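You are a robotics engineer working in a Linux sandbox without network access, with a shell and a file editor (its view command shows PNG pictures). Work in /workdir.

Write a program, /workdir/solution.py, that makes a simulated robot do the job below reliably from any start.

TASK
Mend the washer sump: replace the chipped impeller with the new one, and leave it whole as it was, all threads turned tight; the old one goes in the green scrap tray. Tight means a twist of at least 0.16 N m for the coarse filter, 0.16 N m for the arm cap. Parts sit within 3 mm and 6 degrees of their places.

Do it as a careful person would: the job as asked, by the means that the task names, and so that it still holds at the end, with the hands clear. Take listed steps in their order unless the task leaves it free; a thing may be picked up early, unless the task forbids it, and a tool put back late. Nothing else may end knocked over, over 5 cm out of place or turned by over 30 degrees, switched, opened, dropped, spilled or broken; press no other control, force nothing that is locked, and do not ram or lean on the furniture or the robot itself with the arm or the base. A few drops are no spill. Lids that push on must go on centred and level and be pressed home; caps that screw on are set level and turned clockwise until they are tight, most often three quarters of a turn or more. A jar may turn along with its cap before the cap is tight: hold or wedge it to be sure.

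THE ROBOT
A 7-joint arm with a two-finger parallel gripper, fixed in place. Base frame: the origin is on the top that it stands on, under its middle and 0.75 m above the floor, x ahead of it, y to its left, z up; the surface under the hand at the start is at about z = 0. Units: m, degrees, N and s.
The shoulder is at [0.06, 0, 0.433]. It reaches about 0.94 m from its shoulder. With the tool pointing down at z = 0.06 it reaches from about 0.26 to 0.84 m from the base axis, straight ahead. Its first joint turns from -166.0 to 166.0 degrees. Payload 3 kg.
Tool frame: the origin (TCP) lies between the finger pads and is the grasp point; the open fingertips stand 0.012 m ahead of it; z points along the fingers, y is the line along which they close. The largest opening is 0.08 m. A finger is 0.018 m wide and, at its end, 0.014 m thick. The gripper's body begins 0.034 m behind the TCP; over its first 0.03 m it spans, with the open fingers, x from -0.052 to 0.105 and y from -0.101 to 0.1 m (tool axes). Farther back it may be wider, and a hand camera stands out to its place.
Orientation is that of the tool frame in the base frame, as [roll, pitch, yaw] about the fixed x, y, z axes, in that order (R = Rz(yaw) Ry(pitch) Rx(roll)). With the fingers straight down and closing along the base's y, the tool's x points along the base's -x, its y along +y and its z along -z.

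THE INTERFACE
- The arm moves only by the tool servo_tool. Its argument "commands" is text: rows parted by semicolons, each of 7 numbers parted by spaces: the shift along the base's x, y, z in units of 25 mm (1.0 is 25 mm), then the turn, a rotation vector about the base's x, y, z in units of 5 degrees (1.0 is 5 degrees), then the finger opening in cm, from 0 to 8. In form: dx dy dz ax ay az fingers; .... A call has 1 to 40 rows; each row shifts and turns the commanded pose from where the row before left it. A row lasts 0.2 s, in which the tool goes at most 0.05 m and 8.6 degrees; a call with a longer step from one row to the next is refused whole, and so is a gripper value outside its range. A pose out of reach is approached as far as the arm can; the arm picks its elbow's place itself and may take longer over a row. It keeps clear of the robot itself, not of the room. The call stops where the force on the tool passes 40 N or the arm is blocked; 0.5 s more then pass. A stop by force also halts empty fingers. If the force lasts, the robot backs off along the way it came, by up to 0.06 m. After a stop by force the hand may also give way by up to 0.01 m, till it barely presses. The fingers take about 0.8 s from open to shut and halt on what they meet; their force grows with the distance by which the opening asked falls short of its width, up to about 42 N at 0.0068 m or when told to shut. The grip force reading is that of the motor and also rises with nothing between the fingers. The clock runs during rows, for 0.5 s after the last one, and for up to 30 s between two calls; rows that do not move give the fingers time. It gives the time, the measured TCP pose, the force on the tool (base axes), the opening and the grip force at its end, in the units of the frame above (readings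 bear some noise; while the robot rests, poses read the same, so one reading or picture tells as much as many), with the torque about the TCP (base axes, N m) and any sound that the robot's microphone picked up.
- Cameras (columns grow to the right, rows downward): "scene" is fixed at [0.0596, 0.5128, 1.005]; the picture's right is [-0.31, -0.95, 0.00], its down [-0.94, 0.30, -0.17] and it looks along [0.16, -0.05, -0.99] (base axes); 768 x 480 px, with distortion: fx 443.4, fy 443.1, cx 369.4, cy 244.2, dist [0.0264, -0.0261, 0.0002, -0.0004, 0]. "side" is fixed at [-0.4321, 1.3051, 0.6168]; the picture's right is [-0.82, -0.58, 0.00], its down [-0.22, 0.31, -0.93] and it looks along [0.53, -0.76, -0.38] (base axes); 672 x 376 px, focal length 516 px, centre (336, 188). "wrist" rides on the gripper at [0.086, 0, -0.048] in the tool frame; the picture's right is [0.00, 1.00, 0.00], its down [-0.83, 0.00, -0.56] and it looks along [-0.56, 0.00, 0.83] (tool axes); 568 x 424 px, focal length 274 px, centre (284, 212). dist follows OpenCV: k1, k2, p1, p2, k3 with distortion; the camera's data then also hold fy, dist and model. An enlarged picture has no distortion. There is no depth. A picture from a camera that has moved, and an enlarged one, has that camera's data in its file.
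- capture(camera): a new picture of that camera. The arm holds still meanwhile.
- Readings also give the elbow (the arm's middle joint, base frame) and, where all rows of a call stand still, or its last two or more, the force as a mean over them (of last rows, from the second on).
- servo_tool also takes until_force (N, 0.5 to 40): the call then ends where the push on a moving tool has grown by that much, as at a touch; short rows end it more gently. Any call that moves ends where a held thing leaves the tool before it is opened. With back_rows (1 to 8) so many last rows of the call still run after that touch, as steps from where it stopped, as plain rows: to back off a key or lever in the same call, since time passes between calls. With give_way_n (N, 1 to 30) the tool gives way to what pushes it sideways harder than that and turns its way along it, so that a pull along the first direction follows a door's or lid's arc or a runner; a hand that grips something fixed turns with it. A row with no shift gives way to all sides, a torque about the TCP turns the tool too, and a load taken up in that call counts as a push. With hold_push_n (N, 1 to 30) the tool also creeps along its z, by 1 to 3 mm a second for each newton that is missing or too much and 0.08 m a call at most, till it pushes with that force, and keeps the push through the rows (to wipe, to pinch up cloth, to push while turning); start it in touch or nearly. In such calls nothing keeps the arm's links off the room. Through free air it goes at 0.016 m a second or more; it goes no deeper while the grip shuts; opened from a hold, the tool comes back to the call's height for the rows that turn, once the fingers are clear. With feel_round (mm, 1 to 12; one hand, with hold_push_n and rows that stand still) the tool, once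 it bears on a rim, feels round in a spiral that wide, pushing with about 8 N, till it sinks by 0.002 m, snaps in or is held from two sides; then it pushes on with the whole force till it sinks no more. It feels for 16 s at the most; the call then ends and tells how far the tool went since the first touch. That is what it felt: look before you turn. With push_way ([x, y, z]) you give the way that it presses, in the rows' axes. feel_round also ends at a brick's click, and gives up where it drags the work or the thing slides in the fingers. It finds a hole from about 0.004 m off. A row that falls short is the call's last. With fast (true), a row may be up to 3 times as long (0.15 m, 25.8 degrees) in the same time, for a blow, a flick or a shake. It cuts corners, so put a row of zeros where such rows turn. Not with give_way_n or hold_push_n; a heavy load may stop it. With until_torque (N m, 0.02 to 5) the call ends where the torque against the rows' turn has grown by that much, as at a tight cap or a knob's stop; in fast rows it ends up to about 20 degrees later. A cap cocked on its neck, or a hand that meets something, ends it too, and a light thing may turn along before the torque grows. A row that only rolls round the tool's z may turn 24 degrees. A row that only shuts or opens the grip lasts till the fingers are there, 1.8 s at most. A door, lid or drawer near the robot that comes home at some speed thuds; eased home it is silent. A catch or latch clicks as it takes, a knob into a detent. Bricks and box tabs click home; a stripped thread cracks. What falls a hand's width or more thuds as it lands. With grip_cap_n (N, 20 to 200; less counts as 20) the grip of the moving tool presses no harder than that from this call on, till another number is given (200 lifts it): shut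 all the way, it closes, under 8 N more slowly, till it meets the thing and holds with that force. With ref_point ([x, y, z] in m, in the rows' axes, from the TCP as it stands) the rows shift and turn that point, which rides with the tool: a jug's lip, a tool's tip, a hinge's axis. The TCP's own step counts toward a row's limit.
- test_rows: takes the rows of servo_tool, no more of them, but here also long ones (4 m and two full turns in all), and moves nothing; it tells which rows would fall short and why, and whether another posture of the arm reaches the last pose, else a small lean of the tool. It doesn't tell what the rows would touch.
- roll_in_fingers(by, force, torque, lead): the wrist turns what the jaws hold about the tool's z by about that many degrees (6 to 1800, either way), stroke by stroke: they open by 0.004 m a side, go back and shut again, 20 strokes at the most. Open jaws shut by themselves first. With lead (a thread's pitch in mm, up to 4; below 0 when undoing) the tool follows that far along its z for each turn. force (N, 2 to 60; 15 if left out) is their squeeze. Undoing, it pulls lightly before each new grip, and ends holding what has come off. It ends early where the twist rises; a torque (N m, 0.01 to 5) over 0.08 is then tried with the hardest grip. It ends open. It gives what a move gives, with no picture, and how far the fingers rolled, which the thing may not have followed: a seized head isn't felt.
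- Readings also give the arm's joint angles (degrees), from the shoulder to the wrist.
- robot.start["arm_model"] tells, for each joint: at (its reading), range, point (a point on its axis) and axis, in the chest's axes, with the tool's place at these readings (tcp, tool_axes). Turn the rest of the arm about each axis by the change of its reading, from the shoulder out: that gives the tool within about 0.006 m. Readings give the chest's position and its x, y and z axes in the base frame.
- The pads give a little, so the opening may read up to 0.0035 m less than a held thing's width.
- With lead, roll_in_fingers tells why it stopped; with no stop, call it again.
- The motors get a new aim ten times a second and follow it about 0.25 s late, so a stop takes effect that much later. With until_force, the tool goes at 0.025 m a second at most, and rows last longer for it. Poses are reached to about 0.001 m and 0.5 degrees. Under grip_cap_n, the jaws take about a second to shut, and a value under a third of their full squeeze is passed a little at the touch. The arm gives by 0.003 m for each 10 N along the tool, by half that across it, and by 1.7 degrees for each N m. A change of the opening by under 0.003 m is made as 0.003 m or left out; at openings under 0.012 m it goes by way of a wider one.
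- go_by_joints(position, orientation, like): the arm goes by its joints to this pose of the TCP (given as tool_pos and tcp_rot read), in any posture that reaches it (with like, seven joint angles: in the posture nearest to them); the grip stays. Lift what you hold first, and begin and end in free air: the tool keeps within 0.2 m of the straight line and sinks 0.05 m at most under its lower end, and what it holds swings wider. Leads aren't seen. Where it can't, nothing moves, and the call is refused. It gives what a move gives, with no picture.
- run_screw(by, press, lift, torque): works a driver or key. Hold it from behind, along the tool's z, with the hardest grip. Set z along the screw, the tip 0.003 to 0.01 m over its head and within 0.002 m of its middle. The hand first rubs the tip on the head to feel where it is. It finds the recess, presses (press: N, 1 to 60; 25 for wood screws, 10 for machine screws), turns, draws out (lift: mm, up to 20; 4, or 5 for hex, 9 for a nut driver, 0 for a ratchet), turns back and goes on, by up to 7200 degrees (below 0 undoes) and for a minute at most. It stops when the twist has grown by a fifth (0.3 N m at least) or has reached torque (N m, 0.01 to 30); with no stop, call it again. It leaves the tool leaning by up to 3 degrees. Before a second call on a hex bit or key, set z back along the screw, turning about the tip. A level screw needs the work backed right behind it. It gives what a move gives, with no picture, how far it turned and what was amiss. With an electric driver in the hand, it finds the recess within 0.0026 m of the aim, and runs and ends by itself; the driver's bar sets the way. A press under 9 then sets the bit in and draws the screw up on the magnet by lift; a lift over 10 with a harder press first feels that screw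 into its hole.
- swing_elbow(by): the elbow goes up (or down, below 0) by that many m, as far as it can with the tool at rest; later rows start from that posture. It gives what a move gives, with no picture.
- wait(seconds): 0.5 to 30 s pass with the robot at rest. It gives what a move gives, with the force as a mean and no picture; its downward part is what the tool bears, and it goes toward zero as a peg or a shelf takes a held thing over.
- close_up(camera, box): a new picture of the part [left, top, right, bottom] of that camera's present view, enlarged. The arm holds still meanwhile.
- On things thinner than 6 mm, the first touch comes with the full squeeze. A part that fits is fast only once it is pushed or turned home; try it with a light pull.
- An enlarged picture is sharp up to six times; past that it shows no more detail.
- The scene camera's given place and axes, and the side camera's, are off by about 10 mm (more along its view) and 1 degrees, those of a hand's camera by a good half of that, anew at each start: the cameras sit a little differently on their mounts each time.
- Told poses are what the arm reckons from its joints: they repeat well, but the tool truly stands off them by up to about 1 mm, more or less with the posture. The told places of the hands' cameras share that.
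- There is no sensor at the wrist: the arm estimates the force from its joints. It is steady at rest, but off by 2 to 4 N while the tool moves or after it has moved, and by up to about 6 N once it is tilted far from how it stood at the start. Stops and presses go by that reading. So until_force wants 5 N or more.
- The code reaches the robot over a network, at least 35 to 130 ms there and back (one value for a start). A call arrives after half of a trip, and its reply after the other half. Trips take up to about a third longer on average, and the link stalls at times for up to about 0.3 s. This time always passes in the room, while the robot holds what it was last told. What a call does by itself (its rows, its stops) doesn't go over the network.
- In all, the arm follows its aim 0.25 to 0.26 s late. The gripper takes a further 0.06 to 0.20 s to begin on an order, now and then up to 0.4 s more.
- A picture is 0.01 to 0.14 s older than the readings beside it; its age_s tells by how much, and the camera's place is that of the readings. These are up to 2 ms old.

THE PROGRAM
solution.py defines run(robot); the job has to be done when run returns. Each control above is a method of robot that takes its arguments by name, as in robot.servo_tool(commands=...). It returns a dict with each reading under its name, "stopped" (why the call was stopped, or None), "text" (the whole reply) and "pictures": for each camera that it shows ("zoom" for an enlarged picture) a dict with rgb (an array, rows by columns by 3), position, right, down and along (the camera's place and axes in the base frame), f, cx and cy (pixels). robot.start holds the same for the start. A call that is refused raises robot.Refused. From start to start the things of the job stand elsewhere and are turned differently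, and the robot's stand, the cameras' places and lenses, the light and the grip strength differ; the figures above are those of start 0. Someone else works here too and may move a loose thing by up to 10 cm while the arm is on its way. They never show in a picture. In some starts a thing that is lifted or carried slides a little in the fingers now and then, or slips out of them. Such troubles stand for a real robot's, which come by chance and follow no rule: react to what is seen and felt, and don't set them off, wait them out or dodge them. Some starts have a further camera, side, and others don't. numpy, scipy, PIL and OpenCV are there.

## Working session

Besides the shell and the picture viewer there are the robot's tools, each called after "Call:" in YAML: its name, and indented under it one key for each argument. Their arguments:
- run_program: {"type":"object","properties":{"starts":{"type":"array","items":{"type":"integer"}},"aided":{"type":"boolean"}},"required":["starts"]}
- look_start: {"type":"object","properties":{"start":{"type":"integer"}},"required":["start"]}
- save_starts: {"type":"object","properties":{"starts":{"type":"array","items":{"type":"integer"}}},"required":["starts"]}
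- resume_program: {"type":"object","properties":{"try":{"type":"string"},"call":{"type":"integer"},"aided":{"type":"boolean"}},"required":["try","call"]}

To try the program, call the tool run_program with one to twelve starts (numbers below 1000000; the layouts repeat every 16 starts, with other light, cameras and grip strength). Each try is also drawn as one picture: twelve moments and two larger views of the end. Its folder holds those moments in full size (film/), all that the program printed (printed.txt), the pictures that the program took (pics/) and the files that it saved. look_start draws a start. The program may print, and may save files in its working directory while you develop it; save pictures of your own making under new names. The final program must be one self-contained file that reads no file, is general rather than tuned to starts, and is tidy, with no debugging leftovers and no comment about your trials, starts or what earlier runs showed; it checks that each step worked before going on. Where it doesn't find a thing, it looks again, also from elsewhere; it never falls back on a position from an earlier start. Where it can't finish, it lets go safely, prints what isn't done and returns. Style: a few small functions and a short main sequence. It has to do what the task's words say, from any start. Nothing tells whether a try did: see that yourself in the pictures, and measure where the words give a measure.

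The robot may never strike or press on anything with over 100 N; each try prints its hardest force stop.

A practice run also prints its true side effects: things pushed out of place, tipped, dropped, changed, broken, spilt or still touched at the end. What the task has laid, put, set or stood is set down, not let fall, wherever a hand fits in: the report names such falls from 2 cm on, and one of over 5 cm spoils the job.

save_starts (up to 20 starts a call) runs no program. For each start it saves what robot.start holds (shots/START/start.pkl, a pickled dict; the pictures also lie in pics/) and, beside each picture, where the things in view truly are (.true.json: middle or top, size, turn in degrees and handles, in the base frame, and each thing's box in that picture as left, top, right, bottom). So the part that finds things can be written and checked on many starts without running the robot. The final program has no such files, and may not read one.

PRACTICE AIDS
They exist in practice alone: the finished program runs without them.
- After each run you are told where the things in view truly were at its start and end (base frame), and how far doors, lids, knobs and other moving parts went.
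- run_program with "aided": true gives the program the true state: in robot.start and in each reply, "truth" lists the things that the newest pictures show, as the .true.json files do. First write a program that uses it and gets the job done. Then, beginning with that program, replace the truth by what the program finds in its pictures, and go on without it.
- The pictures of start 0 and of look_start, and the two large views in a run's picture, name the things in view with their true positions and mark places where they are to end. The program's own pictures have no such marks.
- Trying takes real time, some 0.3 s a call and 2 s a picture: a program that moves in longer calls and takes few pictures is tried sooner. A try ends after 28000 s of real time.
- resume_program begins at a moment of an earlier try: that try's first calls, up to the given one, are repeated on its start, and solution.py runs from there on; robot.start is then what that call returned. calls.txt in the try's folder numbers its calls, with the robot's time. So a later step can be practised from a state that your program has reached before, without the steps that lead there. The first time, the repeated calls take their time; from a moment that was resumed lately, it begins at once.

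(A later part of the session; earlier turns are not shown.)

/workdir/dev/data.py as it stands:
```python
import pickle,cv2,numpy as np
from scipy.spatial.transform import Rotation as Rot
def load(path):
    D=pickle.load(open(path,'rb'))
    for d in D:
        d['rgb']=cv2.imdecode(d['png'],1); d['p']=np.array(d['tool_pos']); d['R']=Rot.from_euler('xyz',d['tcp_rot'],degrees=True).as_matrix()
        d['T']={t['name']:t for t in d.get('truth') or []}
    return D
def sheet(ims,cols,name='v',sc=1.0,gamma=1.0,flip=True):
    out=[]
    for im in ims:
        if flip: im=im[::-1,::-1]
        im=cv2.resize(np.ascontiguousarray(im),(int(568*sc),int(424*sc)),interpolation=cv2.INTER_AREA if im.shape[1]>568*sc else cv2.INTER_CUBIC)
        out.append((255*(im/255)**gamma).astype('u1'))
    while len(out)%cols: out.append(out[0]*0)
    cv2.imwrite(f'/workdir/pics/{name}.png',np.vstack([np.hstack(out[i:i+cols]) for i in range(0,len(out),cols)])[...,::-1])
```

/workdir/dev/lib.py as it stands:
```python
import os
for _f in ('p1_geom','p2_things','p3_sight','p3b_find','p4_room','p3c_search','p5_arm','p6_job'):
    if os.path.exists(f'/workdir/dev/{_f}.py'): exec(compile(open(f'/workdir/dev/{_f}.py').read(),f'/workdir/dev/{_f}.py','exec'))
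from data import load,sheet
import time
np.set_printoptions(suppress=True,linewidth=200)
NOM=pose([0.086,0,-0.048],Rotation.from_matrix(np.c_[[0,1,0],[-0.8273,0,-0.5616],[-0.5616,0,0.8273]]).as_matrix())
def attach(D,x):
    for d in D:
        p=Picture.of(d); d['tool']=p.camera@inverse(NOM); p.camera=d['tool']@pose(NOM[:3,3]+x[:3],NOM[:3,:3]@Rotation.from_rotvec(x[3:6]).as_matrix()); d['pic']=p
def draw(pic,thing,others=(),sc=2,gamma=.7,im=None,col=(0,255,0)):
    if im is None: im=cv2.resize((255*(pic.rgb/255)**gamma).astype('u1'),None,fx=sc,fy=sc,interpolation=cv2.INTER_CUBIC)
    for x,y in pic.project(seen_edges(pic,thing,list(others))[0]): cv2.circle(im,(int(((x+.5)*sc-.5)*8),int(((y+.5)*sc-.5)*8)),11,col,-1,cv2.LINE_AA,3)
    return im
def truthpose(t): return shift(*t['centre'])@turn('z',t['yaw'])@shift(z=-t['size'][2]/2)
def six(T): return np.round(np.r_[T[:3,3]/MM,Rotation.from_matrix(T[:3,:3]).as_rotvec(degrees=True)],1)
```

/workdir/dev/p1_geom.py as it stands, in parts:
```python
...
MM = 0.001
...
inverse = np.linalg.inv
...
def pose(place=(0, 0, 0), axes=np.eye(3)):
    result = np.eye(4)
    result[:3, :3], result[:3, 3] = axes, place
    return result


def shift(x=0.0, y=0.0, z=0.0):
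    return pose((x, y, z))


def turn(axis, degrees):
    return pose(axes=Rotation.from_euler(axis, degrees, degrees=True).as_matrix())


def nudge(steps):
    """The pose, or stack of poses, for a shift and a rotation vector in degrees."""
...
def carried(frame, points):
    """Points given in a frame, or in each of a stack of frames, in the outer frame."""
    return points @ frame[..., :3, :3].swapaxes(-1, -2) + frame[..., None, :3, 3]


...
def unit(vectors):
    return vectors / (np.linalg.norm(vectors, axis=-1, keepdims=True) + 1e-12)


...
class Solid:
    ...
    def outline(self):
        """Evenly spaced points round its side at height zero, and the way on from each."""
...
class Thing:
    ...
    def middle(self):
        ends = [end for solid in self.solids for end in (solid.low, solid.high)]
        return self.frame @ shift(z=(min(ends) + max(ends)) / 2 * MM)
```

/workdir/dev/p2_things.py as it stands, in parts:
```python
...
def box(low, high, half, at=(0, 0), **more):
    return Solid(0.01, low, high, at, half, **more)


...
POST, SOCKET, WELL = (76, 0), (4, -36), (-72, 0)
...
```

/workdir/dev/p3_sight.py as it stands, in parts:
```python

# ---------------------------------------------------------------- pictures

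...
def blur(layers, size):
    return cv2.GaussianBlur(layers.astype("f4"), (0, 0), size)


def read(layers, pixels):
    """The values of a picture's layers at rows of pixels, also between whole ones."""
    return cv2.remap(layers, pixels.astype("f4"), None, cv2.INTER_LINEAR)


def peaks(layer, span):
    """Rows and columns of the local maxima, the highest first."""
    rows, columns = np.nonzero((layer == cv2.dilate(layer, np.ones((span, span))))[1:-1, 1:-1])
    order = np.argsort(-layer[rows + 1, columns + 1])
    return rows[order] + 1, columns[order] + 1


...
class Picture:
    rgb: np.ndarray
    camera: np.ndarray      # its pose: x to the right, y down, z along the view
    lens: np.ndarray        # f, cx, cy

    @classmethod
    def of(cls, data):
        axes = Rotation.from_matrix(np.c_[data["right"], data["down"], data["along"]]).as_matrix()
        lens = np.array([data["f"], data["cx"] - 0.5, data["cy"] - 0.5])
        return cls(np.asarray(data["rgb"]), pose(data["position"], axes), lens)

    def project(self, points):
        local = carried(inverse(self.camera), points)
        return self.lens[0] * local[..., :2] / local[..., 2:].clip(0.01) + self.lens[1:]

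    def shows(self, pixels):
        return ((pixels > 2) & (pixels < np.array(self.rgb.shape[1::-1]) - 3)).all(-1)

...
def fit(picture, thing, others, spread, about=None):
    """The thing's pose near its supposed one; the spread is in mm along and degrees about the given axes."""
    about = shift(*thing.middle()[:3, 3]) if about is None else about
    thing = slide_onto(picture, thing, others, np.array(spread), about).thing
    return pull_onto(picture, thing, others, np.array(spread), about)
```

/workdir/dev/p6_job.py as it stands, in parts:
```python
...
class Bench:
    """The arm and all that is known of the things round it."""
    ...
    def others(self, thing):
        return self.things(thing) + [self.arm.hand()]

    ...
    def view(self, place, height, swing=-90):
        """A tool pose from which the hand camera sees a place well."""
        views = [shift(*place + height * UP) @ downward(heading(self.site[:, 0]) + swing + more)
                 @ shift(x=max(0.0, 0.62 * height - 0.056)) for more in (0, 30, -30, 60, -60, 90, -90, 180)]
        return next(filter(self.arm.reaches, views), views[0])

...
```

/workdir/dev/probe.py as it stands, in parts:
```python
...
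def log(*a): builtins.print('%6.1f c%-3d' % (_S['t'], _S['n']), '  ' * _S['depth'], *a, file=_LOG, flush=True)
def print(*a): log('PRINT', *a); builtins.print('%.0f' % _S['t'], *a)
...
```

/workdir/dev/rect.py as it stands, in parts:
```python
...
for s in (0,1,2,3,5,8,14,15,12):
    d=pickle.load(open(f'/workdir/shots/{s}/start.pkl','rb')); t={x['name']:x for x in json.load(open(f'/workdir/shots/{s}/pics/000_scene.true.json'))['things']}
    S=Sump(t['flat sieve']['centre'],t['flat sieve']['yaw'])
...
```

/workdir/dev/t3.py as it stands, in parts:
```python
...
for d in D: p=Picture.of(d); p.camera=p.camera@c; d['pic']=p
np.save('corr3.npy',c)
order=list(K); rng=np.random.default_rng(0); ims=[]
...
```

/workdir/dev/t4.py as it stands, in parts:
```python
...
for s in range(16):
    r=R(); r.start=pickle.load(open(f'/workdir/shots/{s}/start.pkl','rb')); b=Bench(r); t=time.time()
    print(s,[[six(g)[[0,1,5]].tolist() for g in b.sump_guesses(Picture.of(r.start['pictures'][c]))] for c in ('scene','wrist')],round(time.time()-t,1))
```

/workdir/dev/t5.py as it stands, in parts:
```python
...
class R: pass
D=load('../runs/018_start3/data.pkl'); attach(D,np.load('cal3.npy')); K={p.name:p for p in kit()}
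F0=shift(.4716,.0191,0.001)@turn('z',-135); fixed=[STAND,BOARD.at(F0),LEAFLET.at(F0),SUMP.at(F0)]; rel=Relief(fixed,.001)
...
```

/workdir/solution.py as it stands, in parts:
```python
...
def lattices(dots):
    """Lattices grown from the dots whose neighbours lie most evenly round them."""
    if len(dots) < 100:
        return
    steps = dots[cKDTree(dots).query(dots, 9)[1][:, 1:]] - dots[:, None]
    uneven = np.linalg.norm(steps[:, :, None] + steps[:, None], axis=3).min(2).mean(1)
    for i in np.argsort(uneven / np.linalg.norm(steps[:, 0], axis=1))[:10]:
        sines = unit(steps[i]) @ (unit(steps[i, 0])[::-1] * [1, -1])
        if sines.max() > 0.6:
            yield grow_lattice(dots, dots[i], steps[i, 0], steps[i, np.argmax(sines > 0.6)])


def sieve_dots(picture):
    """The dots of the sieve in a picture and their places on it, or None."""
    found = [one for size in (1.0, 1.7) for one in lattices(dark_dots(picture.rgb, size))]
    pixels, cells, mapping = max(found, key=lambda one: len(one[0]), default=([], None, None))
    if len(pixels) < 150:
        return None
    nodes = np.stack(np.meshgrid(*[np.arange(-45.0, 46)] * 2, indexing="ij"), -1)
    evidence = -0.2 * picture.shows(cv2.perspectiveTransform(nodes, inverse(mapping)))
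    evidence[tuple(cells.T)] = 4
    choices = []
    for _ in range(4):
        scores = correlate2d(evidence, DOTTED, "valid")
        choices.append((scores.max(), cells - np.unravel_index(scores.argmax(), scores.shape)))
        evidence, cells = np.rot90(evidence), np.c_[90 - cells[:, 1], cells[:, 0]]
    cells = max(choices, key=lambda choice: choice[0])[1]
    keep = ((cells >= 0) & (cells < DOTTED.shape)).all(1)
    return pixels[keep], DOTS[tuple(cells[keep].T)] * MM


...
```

Call:
run_program:
  starts: [3]
  aided: true

```text
start 3: the program crashed; ended at 252 s after 81 calls; force stops 0; side effects: dw ring is still touched; picture: runs/020_start3/film.png
truly, at the start (base frame, m): new impeller middle [0.514, 0.228, 0.025], turned 162.0 degrees; flat sieve middle [0.472, 0.019, 0.08], turned -135.0 degrees; fine filter middle [0.443, 0.042, 0.053], turned -135.0 degrees; bearing ring middle [0.418, -0.035, 0.085], turned -135.0 degrees; spray arm middle [0.418, -0.035, 0.107], turned -135.0 degrees; coarse filter middle [0.443, 0.042, 0.06], turned -135.0 degrees; arm cap middle [0.418, -0.035, 0.125], turned -135.0 degrees; scrap tray top [0.666, 0.178, 0.016], turned -135.0 degrees; washer sump middle [0.472, 0.019, 0.07], turned -135.0 degrees; leaflet middle [0.632, -0.141, 0.145], turned -135.0 degrees; dishwasher sump board middle [0.521, -0.031, 0.006], turned -135.0 degrees; green scrap tray middle [0.666, 0.178, 0.023], turned -135.0 degrees
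truly, at the end (base frame, m): new impeller middle [0.514, 0.228, 0.025], turned 162.0 degrees; flat sieve middle [0.471, 0.019, 0.08], turned -135.0 degrees; fine filter middle [0.443, 0.042, 0.053], turned -135.0 degrees; bearing ring middle [0.418, -0.035, 0.085], turned -135.0 degrees; spray arm middle [0.351, 0.422, 0.009], turned -135.0 degrees; coarse filter middle [0.443, 0.042, 0.06], turned -135.0 degrees; arm cap middle [0.488, 0.506, 0.009], turned 44.0 degrees; scrap tray top [0.666, 0.178, 0.016], turned -135.0 degrees; washer sump middle [0.471, 0.019, 0.07], turned -135.0 degrees; dishwasher sump board middle [0.521, -0.031, 0.006], turned -135.0 degrees; leaflet middle [0.632, -0.141, 0.145], turned -135.0 degrees; green scrap tray middle [0.666, 0.178, 0.023], turned -135.0 degrees
Traceback (most recent call last):
  File "solution.py", line 1279, in run
    try: _run(_Robot(robot))
         ~~~~^^^^^^^^^^^^^^^
  File "solution.py", line 1202, in run
    while steps and persist(bench, *steps[0][1:]):
                    ~~~~~~~^^^^^^^^^^^^^^^^^^^^^^
  File "solution.py", line 1186, in persist
    if step(bench, *things):
       ~~~~^^^^^^^^^^^^^^^^
  File "solution.py", line 1230, in g
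    try: r = f(*a, **k)
             ~^^^^^^^^^
  File "solution.py", line 1151, in take_off
    pick_up(bench, part)
    ~~~~~~~^^^^^^^^^^^^^
  File "solution.py", line 1147, in pick_up
    take(bench, part)
    ~~~~^^^^^^^^^^^^^
  File "solution.py", line 1230, in g
    try: r = f(*a, **k)
             ~^^^^^^^^^
  File "solution.py", line 998, in take
    arm.screw(-360 * part.thread / part.pitch - 720, part.pitch)
              ~~~~~~~~~~~~~~~~~~~^~~~~~~~~~~~
ZeroDivisionError: float division by zero
```

```bash
cd /workdir && cat runs/020_start3/log.txt | cut -c1-190 | sed -n 14,110p
```

```text
  17.5 c17   = sieve_pose  -> (-140.2 -21.2 67.7 y-179.6 t1.0)  
  17.5 c18   = sieve_pose  -> (-140.2 -21.3 67.8 y-179.6 t1.0)  
  17.5 c19   = sieve_pose  -> (-6.3 -20.5 67.5 y0.4 t1.1)  
  17.5 c20   PIC 6 wrist (-95.7 -219.9 341.8 y-190.3 t179.8) [6.8, -19.9, 30.6, 151.5, 14.0, 46.7, -8.7]
  17.5 c22   = sieve_pose  -> (0.1 0.5 72.0 y-0.2 t0.7)  
  17.5 c23   = sieve_pose  -> (-33.7 -42.9 128.0 y72.7 t50.0)  
  23.8 c29   PIC 7 scene (224.7 116.1 341.9 y-260.4 t179.7) [-33.8, -17.4, 0.4, 151.9, 0.6, 45.6, 1.2]
  23.8 c30   = sieve_pose  -> (-6.1 -20.1 66.7 y0.4 t1.0)  
  27.2 c32   PIC 8 wrist (-0.4 -20.3 310.0 y89.8 t179.6) [-17.5, -17.4, 27.4, 155.6, 11.6, 40.8, 44.2]
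  27.2 c32   = sieve_pose  -> (9.3 25.0 69.6 y-0.7 t0.7)  
  29.6 c34   PIC 9 wrist (0.2 -20.1 199.9 y50.2 t179.9) [-26.5, 5.1, 29.5, 156.3, -7.5, 19.4, 94.7]
  29.6 c34   = sieve_pose  -> (-0.7 -0.3 69.3 y0.0 t0.7)  
  35.2 c36   STOP go_by_joints None [3.5, 4.3, 1.2, 156.2, -0.3, 19.6, 4.9]
  35.2 c37   PIC 10 wrist (-0.6 -20.1 200.5 y-225.0 t179.9) [3.5, 4.3, 1.2, 156.2, -0.3, 19.6, 4.9]
  35.2 c37   = sieve_pose  -> (-0.1 -1.0 69.7 y0.0 t0.7)  
  37.9 c39   PIC 11 wrist (-0.1 -80.4 199.3 y-269.7 t160.0) [4.6, 3.9, 3.4, 153.5, 25.7, 38.0, 30.3]
  37.9 c39   = sieve_pose  -> (-0.6 0.7 69.8 y0.2 t0.7)  
  37.9 c39   = sieve_pose  -> (1.3 0.5 69.6 y-0.2 t0.7)  
  37.9 c39   = calibrate  -> [(347.6 -324.8 0.2 y-225.0 t0.5) (1.1 -0.3 69.2 y-0.2 t0.1) 0.18]  
  37.9 c39   > locate scrap trayNone
  40.8 c41     PIC 12 wrist (-169.5 -195.2 260.3 y89.7 t179.7) [21.4, 5.2, 13.5, 140.9, -1.6, 34.1, 81.4]
  40.8 c41     = search scrap trayNone -> [q0.54 n308 (-250.6 28.2 7.0 y-180.0 t2.1) 52.06] [4.9s] 
  40.8 c41     = fit scrap tray(-250.6 28.2 7.0 y-180.0 t0.0) -> q0.51 n311 (-249.7 26.3 9.3 y-180.7 t0.0)  
  48.7 c43     PIC 13 wrist (-249.2 -4.1 160.1 y89.9 t179.8) [12.8, 35.3, 5.9, 111.5, -6.6, 33.2, 68.2]
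  48.7 c43     = search scrap trayNone -> [q0.55 n330 (-250.5 26.0 11.9 y-179.5 t2.0) 57.26] [2.8s] 
  48.7 c43     = fit scrap tray(-250.5 26.0 11.9 y-179.5 t0.0) -> q0.52 n356 (-250.3 25.3 11.7 y-179.9 t0.0)  
  48.7 c43   < locate -> True [8.1s] 
  48.7 c43   > locate new impellerNone
  54.6 c45     PIC 14 wrist (-170.3 -196.0 260.0 y-269.7 t179.8) [22.8, 5.2, 12.3, 140.9, -2.3, 33.9, 81.6]
  54.6 c45     = search new impellerNone -> [q0.55 n254 (-176.6 139.8 66.1 y85.7 t32.9) 43.71] [10.2s] 
  68.5 c47     PIC 15 wrist (-173.7 145.9 202.6 y89.9 t179.9) [1.3, 33.2, 2.3, 107.0, -2.1, 40.0, 49.9]
  68.5 c47     = search new impellerNone -> [q0.73 n249 (-94.8 80.2 85.2 y-92.5 t95.9) 62.58] [10.3s] 
  80.8 c49     PIC 16 wrist (-94.9 68.8 173.9 y89.9 t179.9) [1.9, 23.0, 2.0, 131.1, -2.0, 26.0, 50.6]
  80.8 c49     = search new impellerNone -> [q0.80 n247 (-87.0 67.9 94.4 y-96.1 t122.3) 69.69] [11.3s] 
  80.8 c49   < locate -> True [32.1s] 
  80.8 c49   > take_off arm cap(76.0 -0.0 116.0 y0.0 t0.0)
  80.8 c49     > is_seated arm cap(76.0 -0.0 116.0 y0.0 t0.0)
  94.2 c51       PIC 17 wrist (0.4 -20.3 199.8 y89.9 t179.9) [2.1, 4.0, 2.5, 156.4, -0.8, 19.6, 50.4]
  94.2 c51       = sieve_pose  -> (-0.2 0.0 67.7 y-0.0 t0.1)  
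  94.2 c51       = fit arm cap(76.0 -0.1 116.0 y-0.0 t0.0) -> q0.62 n119 (75.4 -0.3 116.5 y-0.0 t0.0)  
  94.2 c51     < is_seated -> True  
  94.2 c51     > take arm cap(75.4 -0.3 116.5 y-0.0 t0.0)
  99.2 c53       = lower (76.0 -0.1 130.5 y90.0 t180.0) 12 -> 0.39  
 196.5 c56       STOP roll_in_fingers it has come off its thread and is still held [-62.4, 19.9, 43.9, 156.6, -58.1, 16.3, -200.5]
 196.5 c56       = screw -1680.00 3 -> -1181.00  it has come off its thread and is still held
 197.7 c57     < take -> None  
 197.7 c57     > park arm cap(76.2 -0.6 141.1 y-78.0 t0.2)
 207.3 c60       PIC 18 wrist (-340.4 -270.5 28.8 y-269.8 t179.9) [51.3, 56.4, -6.8, 96.5, 12.3, 27.9, 81.3]
 207.3 c60          truth arm cap [-340.5 -270.2   20.8] yaw -178 tilt 0
 207.3 c60       = fit arm cap(-340.3 -270.5 14.8 y0.2 t0.1) -> q0.37 n102 (-341.5 -267.0 11.8 y0.2 t6.9)  
 207.3 c60       in hand True [-3.6  1.2  3. ] [ 0.3 -7.   0. ]
 210.0 c61       = lower (-340.0 -270.0 16.8 y90.0 t180.0) 7 -> -0.83  stopped in row 9: the force on the tool changed by
 211.3 c62       = set_down arm cap(76.2 -0.6 141.1 y-78.0 t0.2) (-340.0 -270.0 13.8 y90.0 t180.0) -> True  
 211.3 c62     < park -> None  
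 211.3 c62   < take_off -> True  
 211.3 c62   > take_off spray arm(76.0 -0.1 98.0 y-0.0 t0.0)
 211.3 c62     > is_seated spray arm(76.0 -0.1 98.0 y-0.0 t0.0)
 217.2 c65       PIC 19 wrist (-0.7 -19.9 200.1 y89.8 t179.8) [23.6, 4.4, -17.9, 156.3, 4.4, 19.5, 46.6]
 217.2 c65          truth arm cap [-339.8 -269.5    7.8] yaw -178 tilt 0
 217.2 c65       = sieve_pose  -> (0.1 -0.2 68.1 y-0.1 t0.1)  
 217.2 c65       = fit spray arm(76.2 -0.4 98.0 y-0.1 t0.0) -> q0.61 n346 (75.8 -0.5 98.6 y0.1 t0.0)  
 217.2 c65     < is_seated -> True  
 217.2 c65     > take spray arm(75.8 -0.5 98.6 y0.1 t0.0)
 224.0 c67       = lower (76.2 -0.4 113.6 y-179.9 t180.0) 12 -> -0.35  
 226.9 c69     < take -> None  
 226.9 c69     > park spray arm(76.0 0.2 108.8 y0.1 t0.3)
 232.8 c72       PIC 20 wrist (-200.0 -370.1 29.0 y-180.0 t179.8) [58.2, 44.2, -1.6, 126.2, 7.7, 9.6, 4.4]
 232.8 c72          truth spray arm [-200.  -370.1   20.8] yaw -0 tilt 2
 232.8 c72          truth arm cap [-356.2 -332.4    7.8] yaw 179 tilt 0
 232.8 c72       = fit spray arm(-200.0 -370.1 14.0 y0.0 t0.2) -> q0.61 n190 (-200.4 -370.3 13.8 y-0.1 t2.2)  
 232.8 c72       = fit spray arm(-200.4 -370.3 13.8 y0.0 t0.2) -> q0.47 n193 (-200.1 -370.3 13.8 y0.2 t0.2)  
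 232.8 c72       in hand True [-0.   0.1  0.2] [ 0.  -0.  -0.2]
 235.4 c73       = lower (-200.0 -370.0 14.7 y-180.0 t180.0) 7 -> 1.05  stopped in row 9: the force on the tool changed by
 236.8 c74       = set_down spray arm(76.0 0.2 108.8 y0.1 t0.3) (-200.0 -370.0 14.5 y-180.0 t180.0) -> True  
 236.8 c74     < park -> None  
 236.8 c74   < take_off -> True  
 236.8 c74   > take_off bearing ring(76.2 -0.4 72.0 y-0.1 t0.0)
 236.8 c74     > is_seated bearing ring(76.2 -0.4 72.0 y-0.1 t0.0)
 244.2 c77       STOP go_by_joints None [13.3, 4.0, -8.2, 156.3, 1.0, 20.1, 49.1]
 244.2 c78       PIC 21 wrist (0.3 -21.1 200.2 y-270.0 t179.6) [13.3, 4.0, -8.2, 156.3, 1.0, 20.1, 49.1]
 244.2 c78          truth spray arm [-200.  -370.1    7.8] yaw -0 tilt 0
 244.2 c78       = sieve_pose  -> (0.1 -0.1 68.0 y-0.1 t0.1)  
 244.2 c78       = fit bearing ring(76.3 -0.2 72.0 y-0.1 t0.0) -> q0.65 n73 (76.5 0.8 70.4 y-0.1 t0.0)  
 244.2 c78     < is_seated -> True  
 244.2 c78     > take bearing ring(76.5 0.8 70.4 y-0.1 t0.0)
 250.5 c80       = lower (76.3 -0.2 95.0 y89.9 t180.0) 12 -> 0.15  
 252.4 c81   Traceback (most recent call last):
  File "solution.py", line 1279, in run
    try: _run(_Robot(robot))
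         ~~~~^^^^^^^^^^^^^^^
  File "solution.py", line 1202, in run
    while steps and persist(bench, *steps[0][1:]):
                    ~~~~~~~^^^^^^^^^^^^^^^^^^^^^^
  File "solution.py", line 1186, in persist
    if step(bench, *things):
       ~~~~^^^^^^^^^^^^^^^^
  File "solution.py", line 1230, in g
```

```bash
cd /workdir && head -14 runs/020_start3/log.txt | cut -c1-170; cat >> dev/lib.py <<'E'
import pickle,glob
class _R: pass
def stream(run):
    f=open(glob.glob(f'/workdir/runs/{run}*/data.pkl')[0],'rb'); D=[]
    while True:
        try: D.append(pickle.load(f))
        except EOFError: return D
def replay(d):
    """bench and picture as they were at a logged picture"""
    r=_R(); r.start=pickle.load(open('/workdir/shots/3/start.pkl','rb')); b=Bench(r)
    d['rgb']=cv2.imdecode(d['png'],1); p=Picture.of(d)
    if d['cam']=='wrist': p.camera=p.camera@d['corr']
    b.site=d['site']; b.arm.tool=d['tool']; b.arm.width=d['width']; b.K={t.name:t for t in (b.sump,b.tray,*b.parts)}
    for n,(f,l) in d['frames'].items(): b.K[n].frame,b.K[n].loose=f,l
    b.seated=[b.K[n] for n in d['seated']]; b.T={t['name']:t for t in d['truth'] or []}
    if d['load']: b.arm.load=b.K[d['load']]; b.arm.in_hand=inverse(d['tool'])@b.arm.load.frame
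    return b,p
def crop(im,pic,thing,half=90,sc=2):
    x,y=pic.project(thing.middle()[:3,3][None])[0]*sc
    return cv2.getRectSubPix(im,(int(half*2*sc*568/424),half*2*sc),(float(x),float(y)))
E
cd dev && cat > t7.py <<'E'
from lib import *
D=stream('020'); ims=[]
b,p=replay(D[18]); c=b.arm.load
ims.append(draw(p,c,b.others(c)))
f=fit(p,c,b.others(c),(7,1.5,7,.5,5,0),b.arm.tool); print(f.quality,six(inverse(c.frame)@f.thing.frame))
ims+= [crop(draw(p,c,b.others(c),sc=4),p,c,45,4),crop(draw(p,f.thing,b.others(c),sc=4),p,c,45,4)]
for i in (1,14,16): ims.append(replay(D[i])[1].rgb)
sheet(ims,3)
E
python3 t7.py
```

```text
   0.8 c2    PIC 0 scene (463.4 12.8 342.3 y0.0 t180.0) [0.5, -17.5, 1.3, 152.0, 0.5, 45.5, 1.4]
   0.8 c4    = sieve_pose  -> (463.1 38.2 66.7 y-134.2 t1.0)  
   3.6 c6    PIC 1 wrist (0.4 -19.6 310.3 y-269.9 t179.7) [-2.3, -15.1, 12.2, 155.0, 4.5, 40.1, 50.2]
   3.6 c6    = sieve_pose  -> (18.1 22.4 69.7 y-0.7 t0.7)  
   6.0 c8    PIC 2 wrist (-0.4 -20.8 199.7 y50.0 t179.7) [-8.4, 4.1, 13.1, 157.0, -2.3, 18.9, 91.8]
   6.0 c8    = sieve_pose  -> (-1.2 5.0 69.1 y0.0 t0.7)  
   9.6 c10   PIC 3 wrist (-0.0 -19.4 199.0 y-224.9 t179.8) [-14.6, 4.9, 18.3, 156.1, -4.2, 19.3, 7.5]
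   9.6 c10   = sieve_pose  -> (-0.0 -1.2 69.5 y-0.0 t0.7)  
  12.3 c12   PIC 4 wrist (-0.3 -80.0 200.6 y89.9 t160.2) [-12.7, 3.9, 20.5, 153.7, 23.5, 37.6, 32.3]
  12.3 c12   = sieve_pose  -> (-0.5 1.0 70.0 y0.2 t0.7)  
  12.3 c12   = sieve_pose  -> (1.7 -4.8 69.7 y-0.2 t0.7)  
  12.3 c12   = calibrate  -> [(354.5 -318.6 5.7 y-224.9 t1.3) (1.1 -1.0 63.2 y-0.2 t1.2) 1.48]  
  17.5 c15   PIC 5 scene (-95.7 -219.9 341.8 y-190.3 t179.8) [6.8, -19.9, 30.6, 151.5, 14.0, 46.7, -8.7]
  17.5 c17   = sieve_pose  -> (-140.2 -21.2 67.7 y-179.6 t1.0)  
0.36853153458850907 [-1.2  3.6 -3.   7.  -0.3 -0. ]
```

View /workdir/pics/v.png

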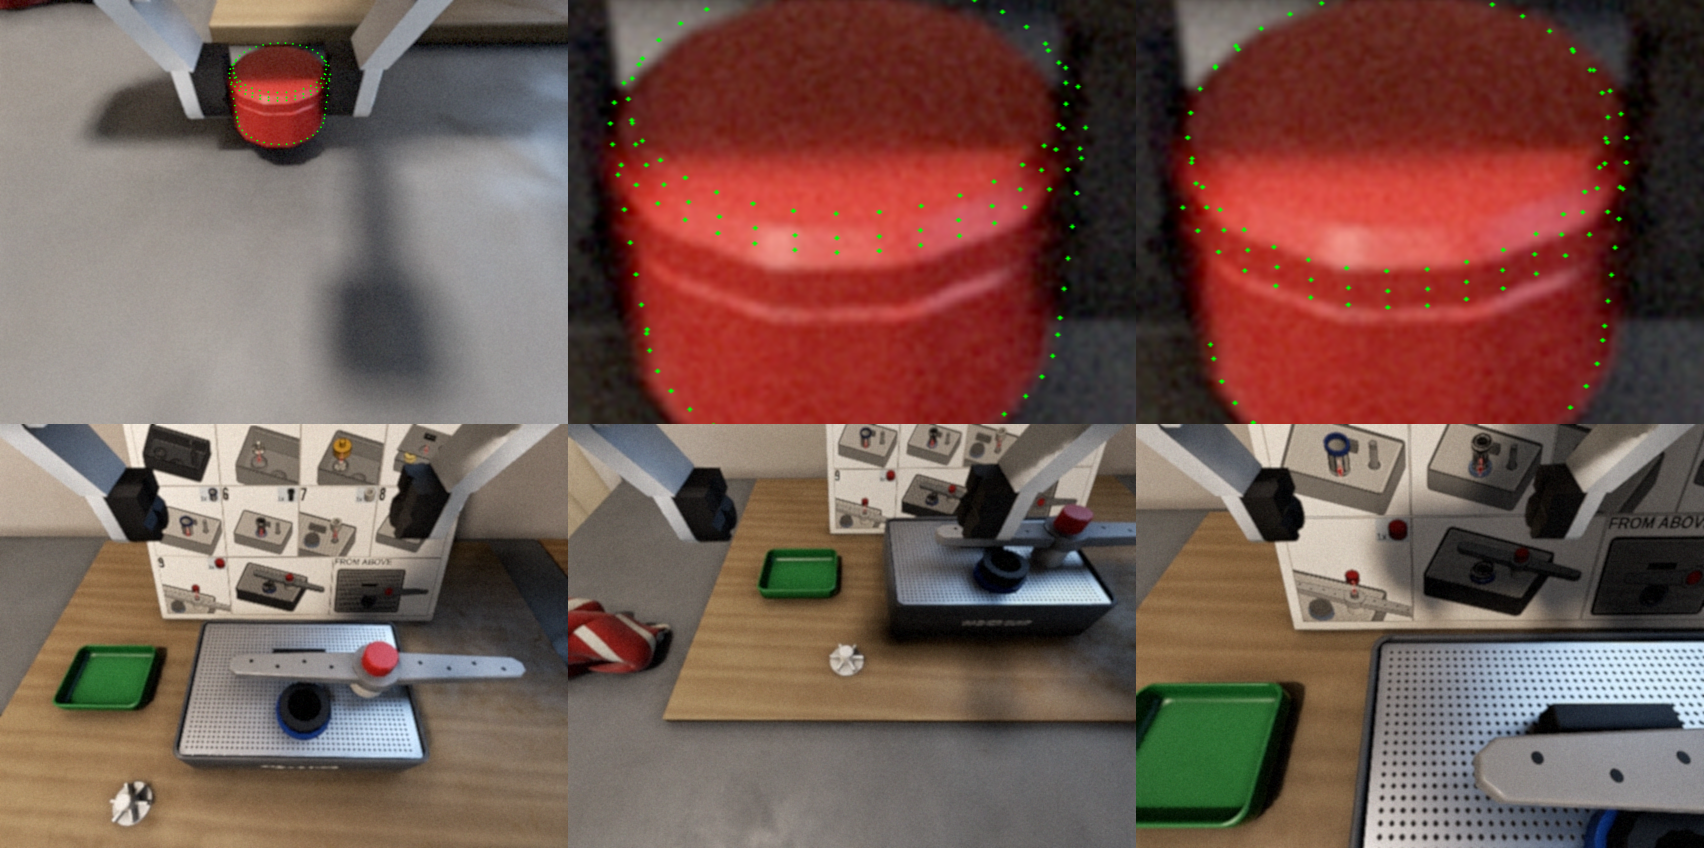

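```bash
cd /workdir/dev && cat > p3b_find.py <<'E'


# ---------------------------------------------------------------- the sieve's dots

DOTS = np.stack(np.meshgrid(np.arange(45) * 5 - 112, np.arange(30) * 5 - 72.5, [4], indexing="ij"), -1)[:, :, 0]
DOTTED = ((np.linalg.norm(DOTS[..., :2] - SOCKET, axis=2) > 26) & (np.linalg.norm(DOTS[..., :2] - POST, axis=2) > 16)
          & (np.abs(DOTS[..., :2] - (0, 25)) > (28, 6)).any(2))
MARGIN = box(0, 4, (116, 76.5)).outline[0][None, :, :2]      # a line on the bare metal round the dots


@dataclass
class SieveView:
    picture: Picture
    pixels: np.ndarray
    places: np.ndarray      # of those dots on the sieve

    @cached_property
    def frame(self):
        _, turned, place = cv2.solvePnP(self.places, self.pixels, self.picture.lens, None)
        return self.picture.camera @ pose(place.ravel(), cv2.Rodrigues(turned)[0])

    def overhang(self):
        """How much darker the supposed margin is than the metal just within it."""
        mapping = cv2.findHomography(self.places[:, :2], self.pixels)[0]
        lines = [cv2.perspectiveTransform(MARGIN * share, mapping) for share in (0.915, 1)]
        inner, outer = (np.log(read(self.picture.rgb, line) + 20.0) for line in lines)
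        return np.mean((inner - outer).max(2).clip(0, 1) * self.picture.shows(lines[1]))


def dark_dots(rgb, size):
    grey = np.sqrt(rgb.mean(2) + 20)
    dark = blur(grey, 2.5 * size) - blur(grey, size)
    y, x = peaks(dark, 3)
    near = np.array([[dark[y + j, x + i] for i in (-1, 0, 1)] for j in (-1, 0, 1)])
    gx, gy = (near[1, 2] - near[1, 0]) / 2, (near[2, 1] - near[0, 1]) / 2
    xx, yy = near[1, 2] + near[1, 0] - 2 * near[1, 1], near[2, 1] + near[0, 1] - 2 * near[1, 1]
    xy = (near[2, 2] + near[0, 0] - near[2, 0] - near[0, 2]) / 4
    roundness = xx * yy - xy * xy
    keep = (near[1, 1] > 0.06) & (roundness > 0.1 * (xx + yy) ** 2)
    return np.c_[x, y][keep] - np.c_[yy * gx - xy * gy, xx * gy - xy * gx][keep] / roundness[keep, None]


def grow_lattice(picture, dots, seed, first, second):
    """The dots on the lattice with these steps at the seed, and their cells; none unless it is square."""
    mapping = inverse(np.vstack([np.c_[first, second, seed], [0, 0, 1]]))
    for reach in (1, 2, 4, 8, 14, 25, 44, 44):
        cells = cv2.perspectiveTransform(dots[None], mapping)[0]
        keep = (np.abs(cells - cells.round()) < 0.15).all(1) & (np.abs(cells) < reach + 0.5).all(1)
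        mapping = cv2.findHomography(dots[keep], cells[keep].round(), cv2.RANSAC, 0.12)[0] if keep.sum() > 7 else None
        if mapping is None:
            return [], []
    cells = cells[keep].round().astype(int) + 45
    company = cKDTree(cells).query_ball_point(cells, 1.5, return_length=True) > 4
    square = np.linalg.cond(inverse(mapping @ picture.lens)[:, :2]) < 1.15
    return (dots[keep][company], cells[company]) if square else ([], [])


def lattices(picture, size):
    """Lattices grown from the dots whose neighbours lie most evenly round them."""
    dots = dark_dots(picture.rgb, size)
    if len(dots) < 100:
        return
    steps = dots[cKDTree(dots).query(dots, 9)[1][:, 1:]] - dots[:, None]
    uneven = np.linalg.norm(steps[:, :, None] + steps[:, None], axis=3).min(2).mean(1)
    for i in np.argsort(uneven / np.linalg.norm(steps[:, 0], axis=1))[:12]:
        sines = unit(steps[i]) @ (unit(steps[i, 0])[::-1] * [1, -1])
        for second in steps[i, sines > 0.6][:2]:
            yield grow_lattice(picture, dots, dots[i], steps[i, 0], second)


def sieve_view(picture):
    """The dots of the sieve in a picture and their places on it, or None."""
    pixels, cells = max(chain(lattices(picture, 1.0), lattices(picture, 1.7)), key=lambda found: len(found[0]),
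                        default=([], []))
    if len(pixels) < 150:
        return None
    choices = []
    for _ in range(4):
        cells, found = np.c_[90 - cells[:, 1], cells[:, 0]], np.zeros((91, 91))
        found[tuple(cells.T)] = 1
        counts = correlate2d(found, DOTTED, "valid")
        choices += [(counts[tuple(corner)], cells - corner) for corner in np.argwhere(counts > counts.max() - 12)]
    views = []
    for count, cells in sorted(choices, key=lambda choice: -choice[0])[:40]:
        keep = ((cells >= 0) & (cells < DOTTED.shape)).all(1)
        views.append((count, SieveView(picture, pixels[keep], DOTS[tuple(cells[keep].T)] * MM)))
    return max(views, key=lambda choice: choice[0] - 150 * choice[1].overhang())[1]


def calibrate(views):
    """The camera's true pose in its told frame, the sieve's pose, and the worst view's misfit in pixels."""
    def misfits(x):
        return [replace(view.picture, camera=view.picture.camera @ nudge(x[:6]))
                .project(carried(views[0].frame @ nudge(x[6:]), view.places)) - view.pixels for view in views]

    x = least_squares(lambda x: np.vstack(misfits(x)).ravel(), np.zeros(12), x_scale="jac").x
    return nudge(x[:6]), views[0].frame @ nudge(x[6:]), max(np.median(np.hypot(*gap.T)) for gap in misfits(x))
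E
python3 - <<'E'
s=open('p3_sight.py').read()
s=s.replace("    lens: np.ndarray        # f, cx, cy","    lens: np.ndarray        # its camera matrix")
s=s.replace('''        lens = np.array([data["f"], data["cx"] - 0.5, data["cy"] - 0.5])''','''        lens = np.array([[data["f"], 0, data["cx"] - 0.5], [0, data["f"], data["cy"] - 0.5], [0, 0, 1]])''')
s=s.replace("return self.lens[0] * local[..., :2] / local[..., 2:].clip(0.01) + self.lens[1:]","return self.lens[0, 0] * local[..., :2] / local[..., 2:].clip(0.01) + self.lens[:2, 2]")
open('p3_sight.py','w').write(s)
E
cat > t8.py <<'E'
from lib import *
import json
from PIL import Image
F0=shift(.4716,.0191,0.001)@turn('z',-135)
D=load('../runs/018_start3/data.pkl'); c=np.load('corr3.npy'); bad=0; n=0; t=time.time()
for i,d in enumerate(D):
    if 'flat sieve' not in d['T']: continue
    p=Picture.of(d); p.camera=p.camera@c; v=sieve_view(p)
    if v:
        e=six(inverse(truthpose(d['T']['flat sieve']))@v.frame); n+=1
        if np.abs(e[:2]).max()>1.5: print(i,d['tag'],d['zoom'],len(v.pixels),e)
print(n,time.time()-t)
for i,d in enumerate(stream('020')):
    b,p=replay(d); v=sieve_view(p)
    if v: print(i,len(v.pixels),six(inverse(F0)@v.frame))
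for s in range(16):
    st=pickle.load(open(f'/workdir/shots/{s}/start.pkl','rb')); out=[]
    for cam in ('scene','wrist'):
        T={t['name']:t for t in json.load(open(f'/workdir/shots/{s}/pics/000_scene.true.json'))['things']}
        v=sieve_view(Picture.of(st['pictures'][cam])); out.append(v and (len(v.pixels),six(inverse(truthpose(T['flat sieve']))@v.frame)))
    print(s,out)
E
python3 t8.py
```

```text
2 whole False 752 [15.2  0.1  0.5 -0.  -0.  -0. ]
18 without arm cap True 361 [69.7 14.6  0.6 -0.   0.  89.9]
20 without arm cap True 390 [75.1 40.   0.3  0.1 -0.1 90. ]
22 without arm cap True 560 [114.4   0.3   0.7   0.2  -0.   -0.1]
41 without bearing ring True 475 [129.5  -0.    0.5  -0.    0.   -0.1]
43 without bearing ring True 605 [119.4  25.5  -0.2   0.1   0.6   0.2]
45 without bearing ring True 656 [ -4.4   0.5   0.3  -0.1  -0.2 179.9]
66 held flat sieve False 716 [-5.   0.   0.7  0.1 -0.  -0.1]
68 parked flat sieve True 634 [-19.7 -44.1   1.   -0.5   0.1 -89.8]
70 parked flat sieve True 503 [44.2 -5.7  1.   0.6 -0.2 -0.6]
72 parked flat sieve True 614 [-21.  -64.2   0.5  -0.2   0.7 -90.6]
74 without flat sieve False 468 [19.3  0.3  0.8  0.  -0.  -0.2]
84 without pump cover False 467 [19.   0.4  0.6  0.  -0.  -0.1]
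96 without chipped impeller True 466 [-76.2   0.3   1.6  -0.1   0.2 179.7]
97 without chipped impeller False 467 [19.2  0.5  0.5  0.  -0.  -0.2]
100 without chipped impeller True 330 [-144.1   16.4   -0.8   -0.6   -0.2  179.9]
123 held spray arm False 329 [75.5 13.9  0.7  0.   0.  89.6]
55 14.948740243911743
0 759 [ -7.5 -19.8  66.1  -1.    0.3   0.7]
1 570 [ 0.2  0.8 68.8  0.3 -0.6  0.1]
2 808 [-0.9  0.8 68.1 -0.2 -0.7  0.1]
3 736 [-0.9 -0.4 68.5  0.6 -0.3  0.1]
4 709 [-1.5  0.6 69.   0.2 -0.6  0.3]
5 366 [ -7.5 -19.7  65.9  -1.    0.3   0.8]
6 499 [-1.4  1.2 70.8  0.6  0.2  0.1]
7 766 [ -7.5 -19.8  66.   -1.    0.3   0.7]
8 566 [-0.   1.1 68.6  0.3 -0.6  0.1]
9 805 [-0.7  0.8 68.3 -0.2 -0.7  0.1]
10 731 [-0.8 -0.1 68.7  0.6 -0.3  0.1]
11 711 [-1.4  0.6 68.8  0.3 -0.6  0.3]
13 205 [-144.2    0.8   68.2    0.4   -0.1 -180. ]
16 462 [-0.3  0.3 68.7 -0.1 -0.1  0.1]
17 788 [-0.4  0.3 68.  -0.1 -0.1  0.1]
19 797 [-0.2  0.1 68.3 -0.1 -0.1  0. ]
21 1008 [-0.1  0.2 68.2 -0.  -0.1  0. ]
0 [None, None]
1 [(752, array([11.7, 13.8,  3.9,  0. , -0.9, -0.1])), (258, array([-3.9,  3.7, -5.9,  0.1, -0.1, -0.1]))]
2 [(900, array([-2.7, -3.8, -3.6,  0.4, -0.1, -0.5])), (715, array([-9.3,  8.3, -8.3,  0.5,  0.5,  0.1]))]
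3 [(765, array([ -7.3, -20.1,  -1. ,  -1. ,   0.3,   0.7])), (619, array([ 0.2,  1.4,  1.4,  0.6, -0.3,  0.1]))]
4 [(595, array([ 8. ,  5.9, -2.7, -0. , -0.2, -0.2])), (816, array([-5.6,  6.2, -6.3,  0.1,  0.1,  0.2]))]
5 [(670, array([ -9.6, -10.7,  -7.8,  -0.4,   0.9,  -0.1])), None]
6 [(894, array([  5.3,  21.3, -11.2,   1.3,  -0.2,   0.5])), (465, array([-3.5, 10. , -7.7,  0.2,  0.6,  0.2]))]
7 [(511, array([-6.5,  5.4,  1.7,  0.2,  0.5, -0.4])), (635, array([ 4.5, -3.6,  6.7, -0.2,  0.5, -0.7]))]
8 [(617, array([16.7,  7.4, -8.6,  0.1, -0.7,  0.3])), (710, array([-0.7, -1.4,  2.1,  0. ,  0.3, -0.5]))]
9 [(222, array([-14.7,   0.8,  17.1,  -0.4,   0.4,   0.2])), (724, array([ 0.1, -7. ,  5.7,  0.1,  0.1, -0.1]))]
10 [(886, array([-8.3,  2.8, -3.2,  1.2,  0.2, -1.5])), (721, array([ 0.3, -1.2, -4.9, -0.3, -0.1,  0.2]))]
11 [(770, array([ -3.7, -18.2,  19.7,  -0.5,   0.6,   0.8])), (835, array([-0. ,  4.2, 13.7,  0.2,  0.6, -0.3]))]
12 [(781, array([17.2,  2.8,  6.8,  0. , -0.6,  0.6])), (777, array([ -4.2,   2.8, -12. ,   0.3,  -0.1,   0.1]))]
13 [(278, array([-8.3, 11.1, -6.6,  0.3,  0.4,  0.5])), (339, array([ 7.7,  4.5,  1.6, -0.5, -0.1, -0.3]))]
14 [(881, array([  3. , -10.2,   4.9,  -0.4,   1.1,  -1.6])), None]
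15 [None, (498, array([ 1.2, -7. ,  2.6,  0.3,  0.4, -0.3]))]
```

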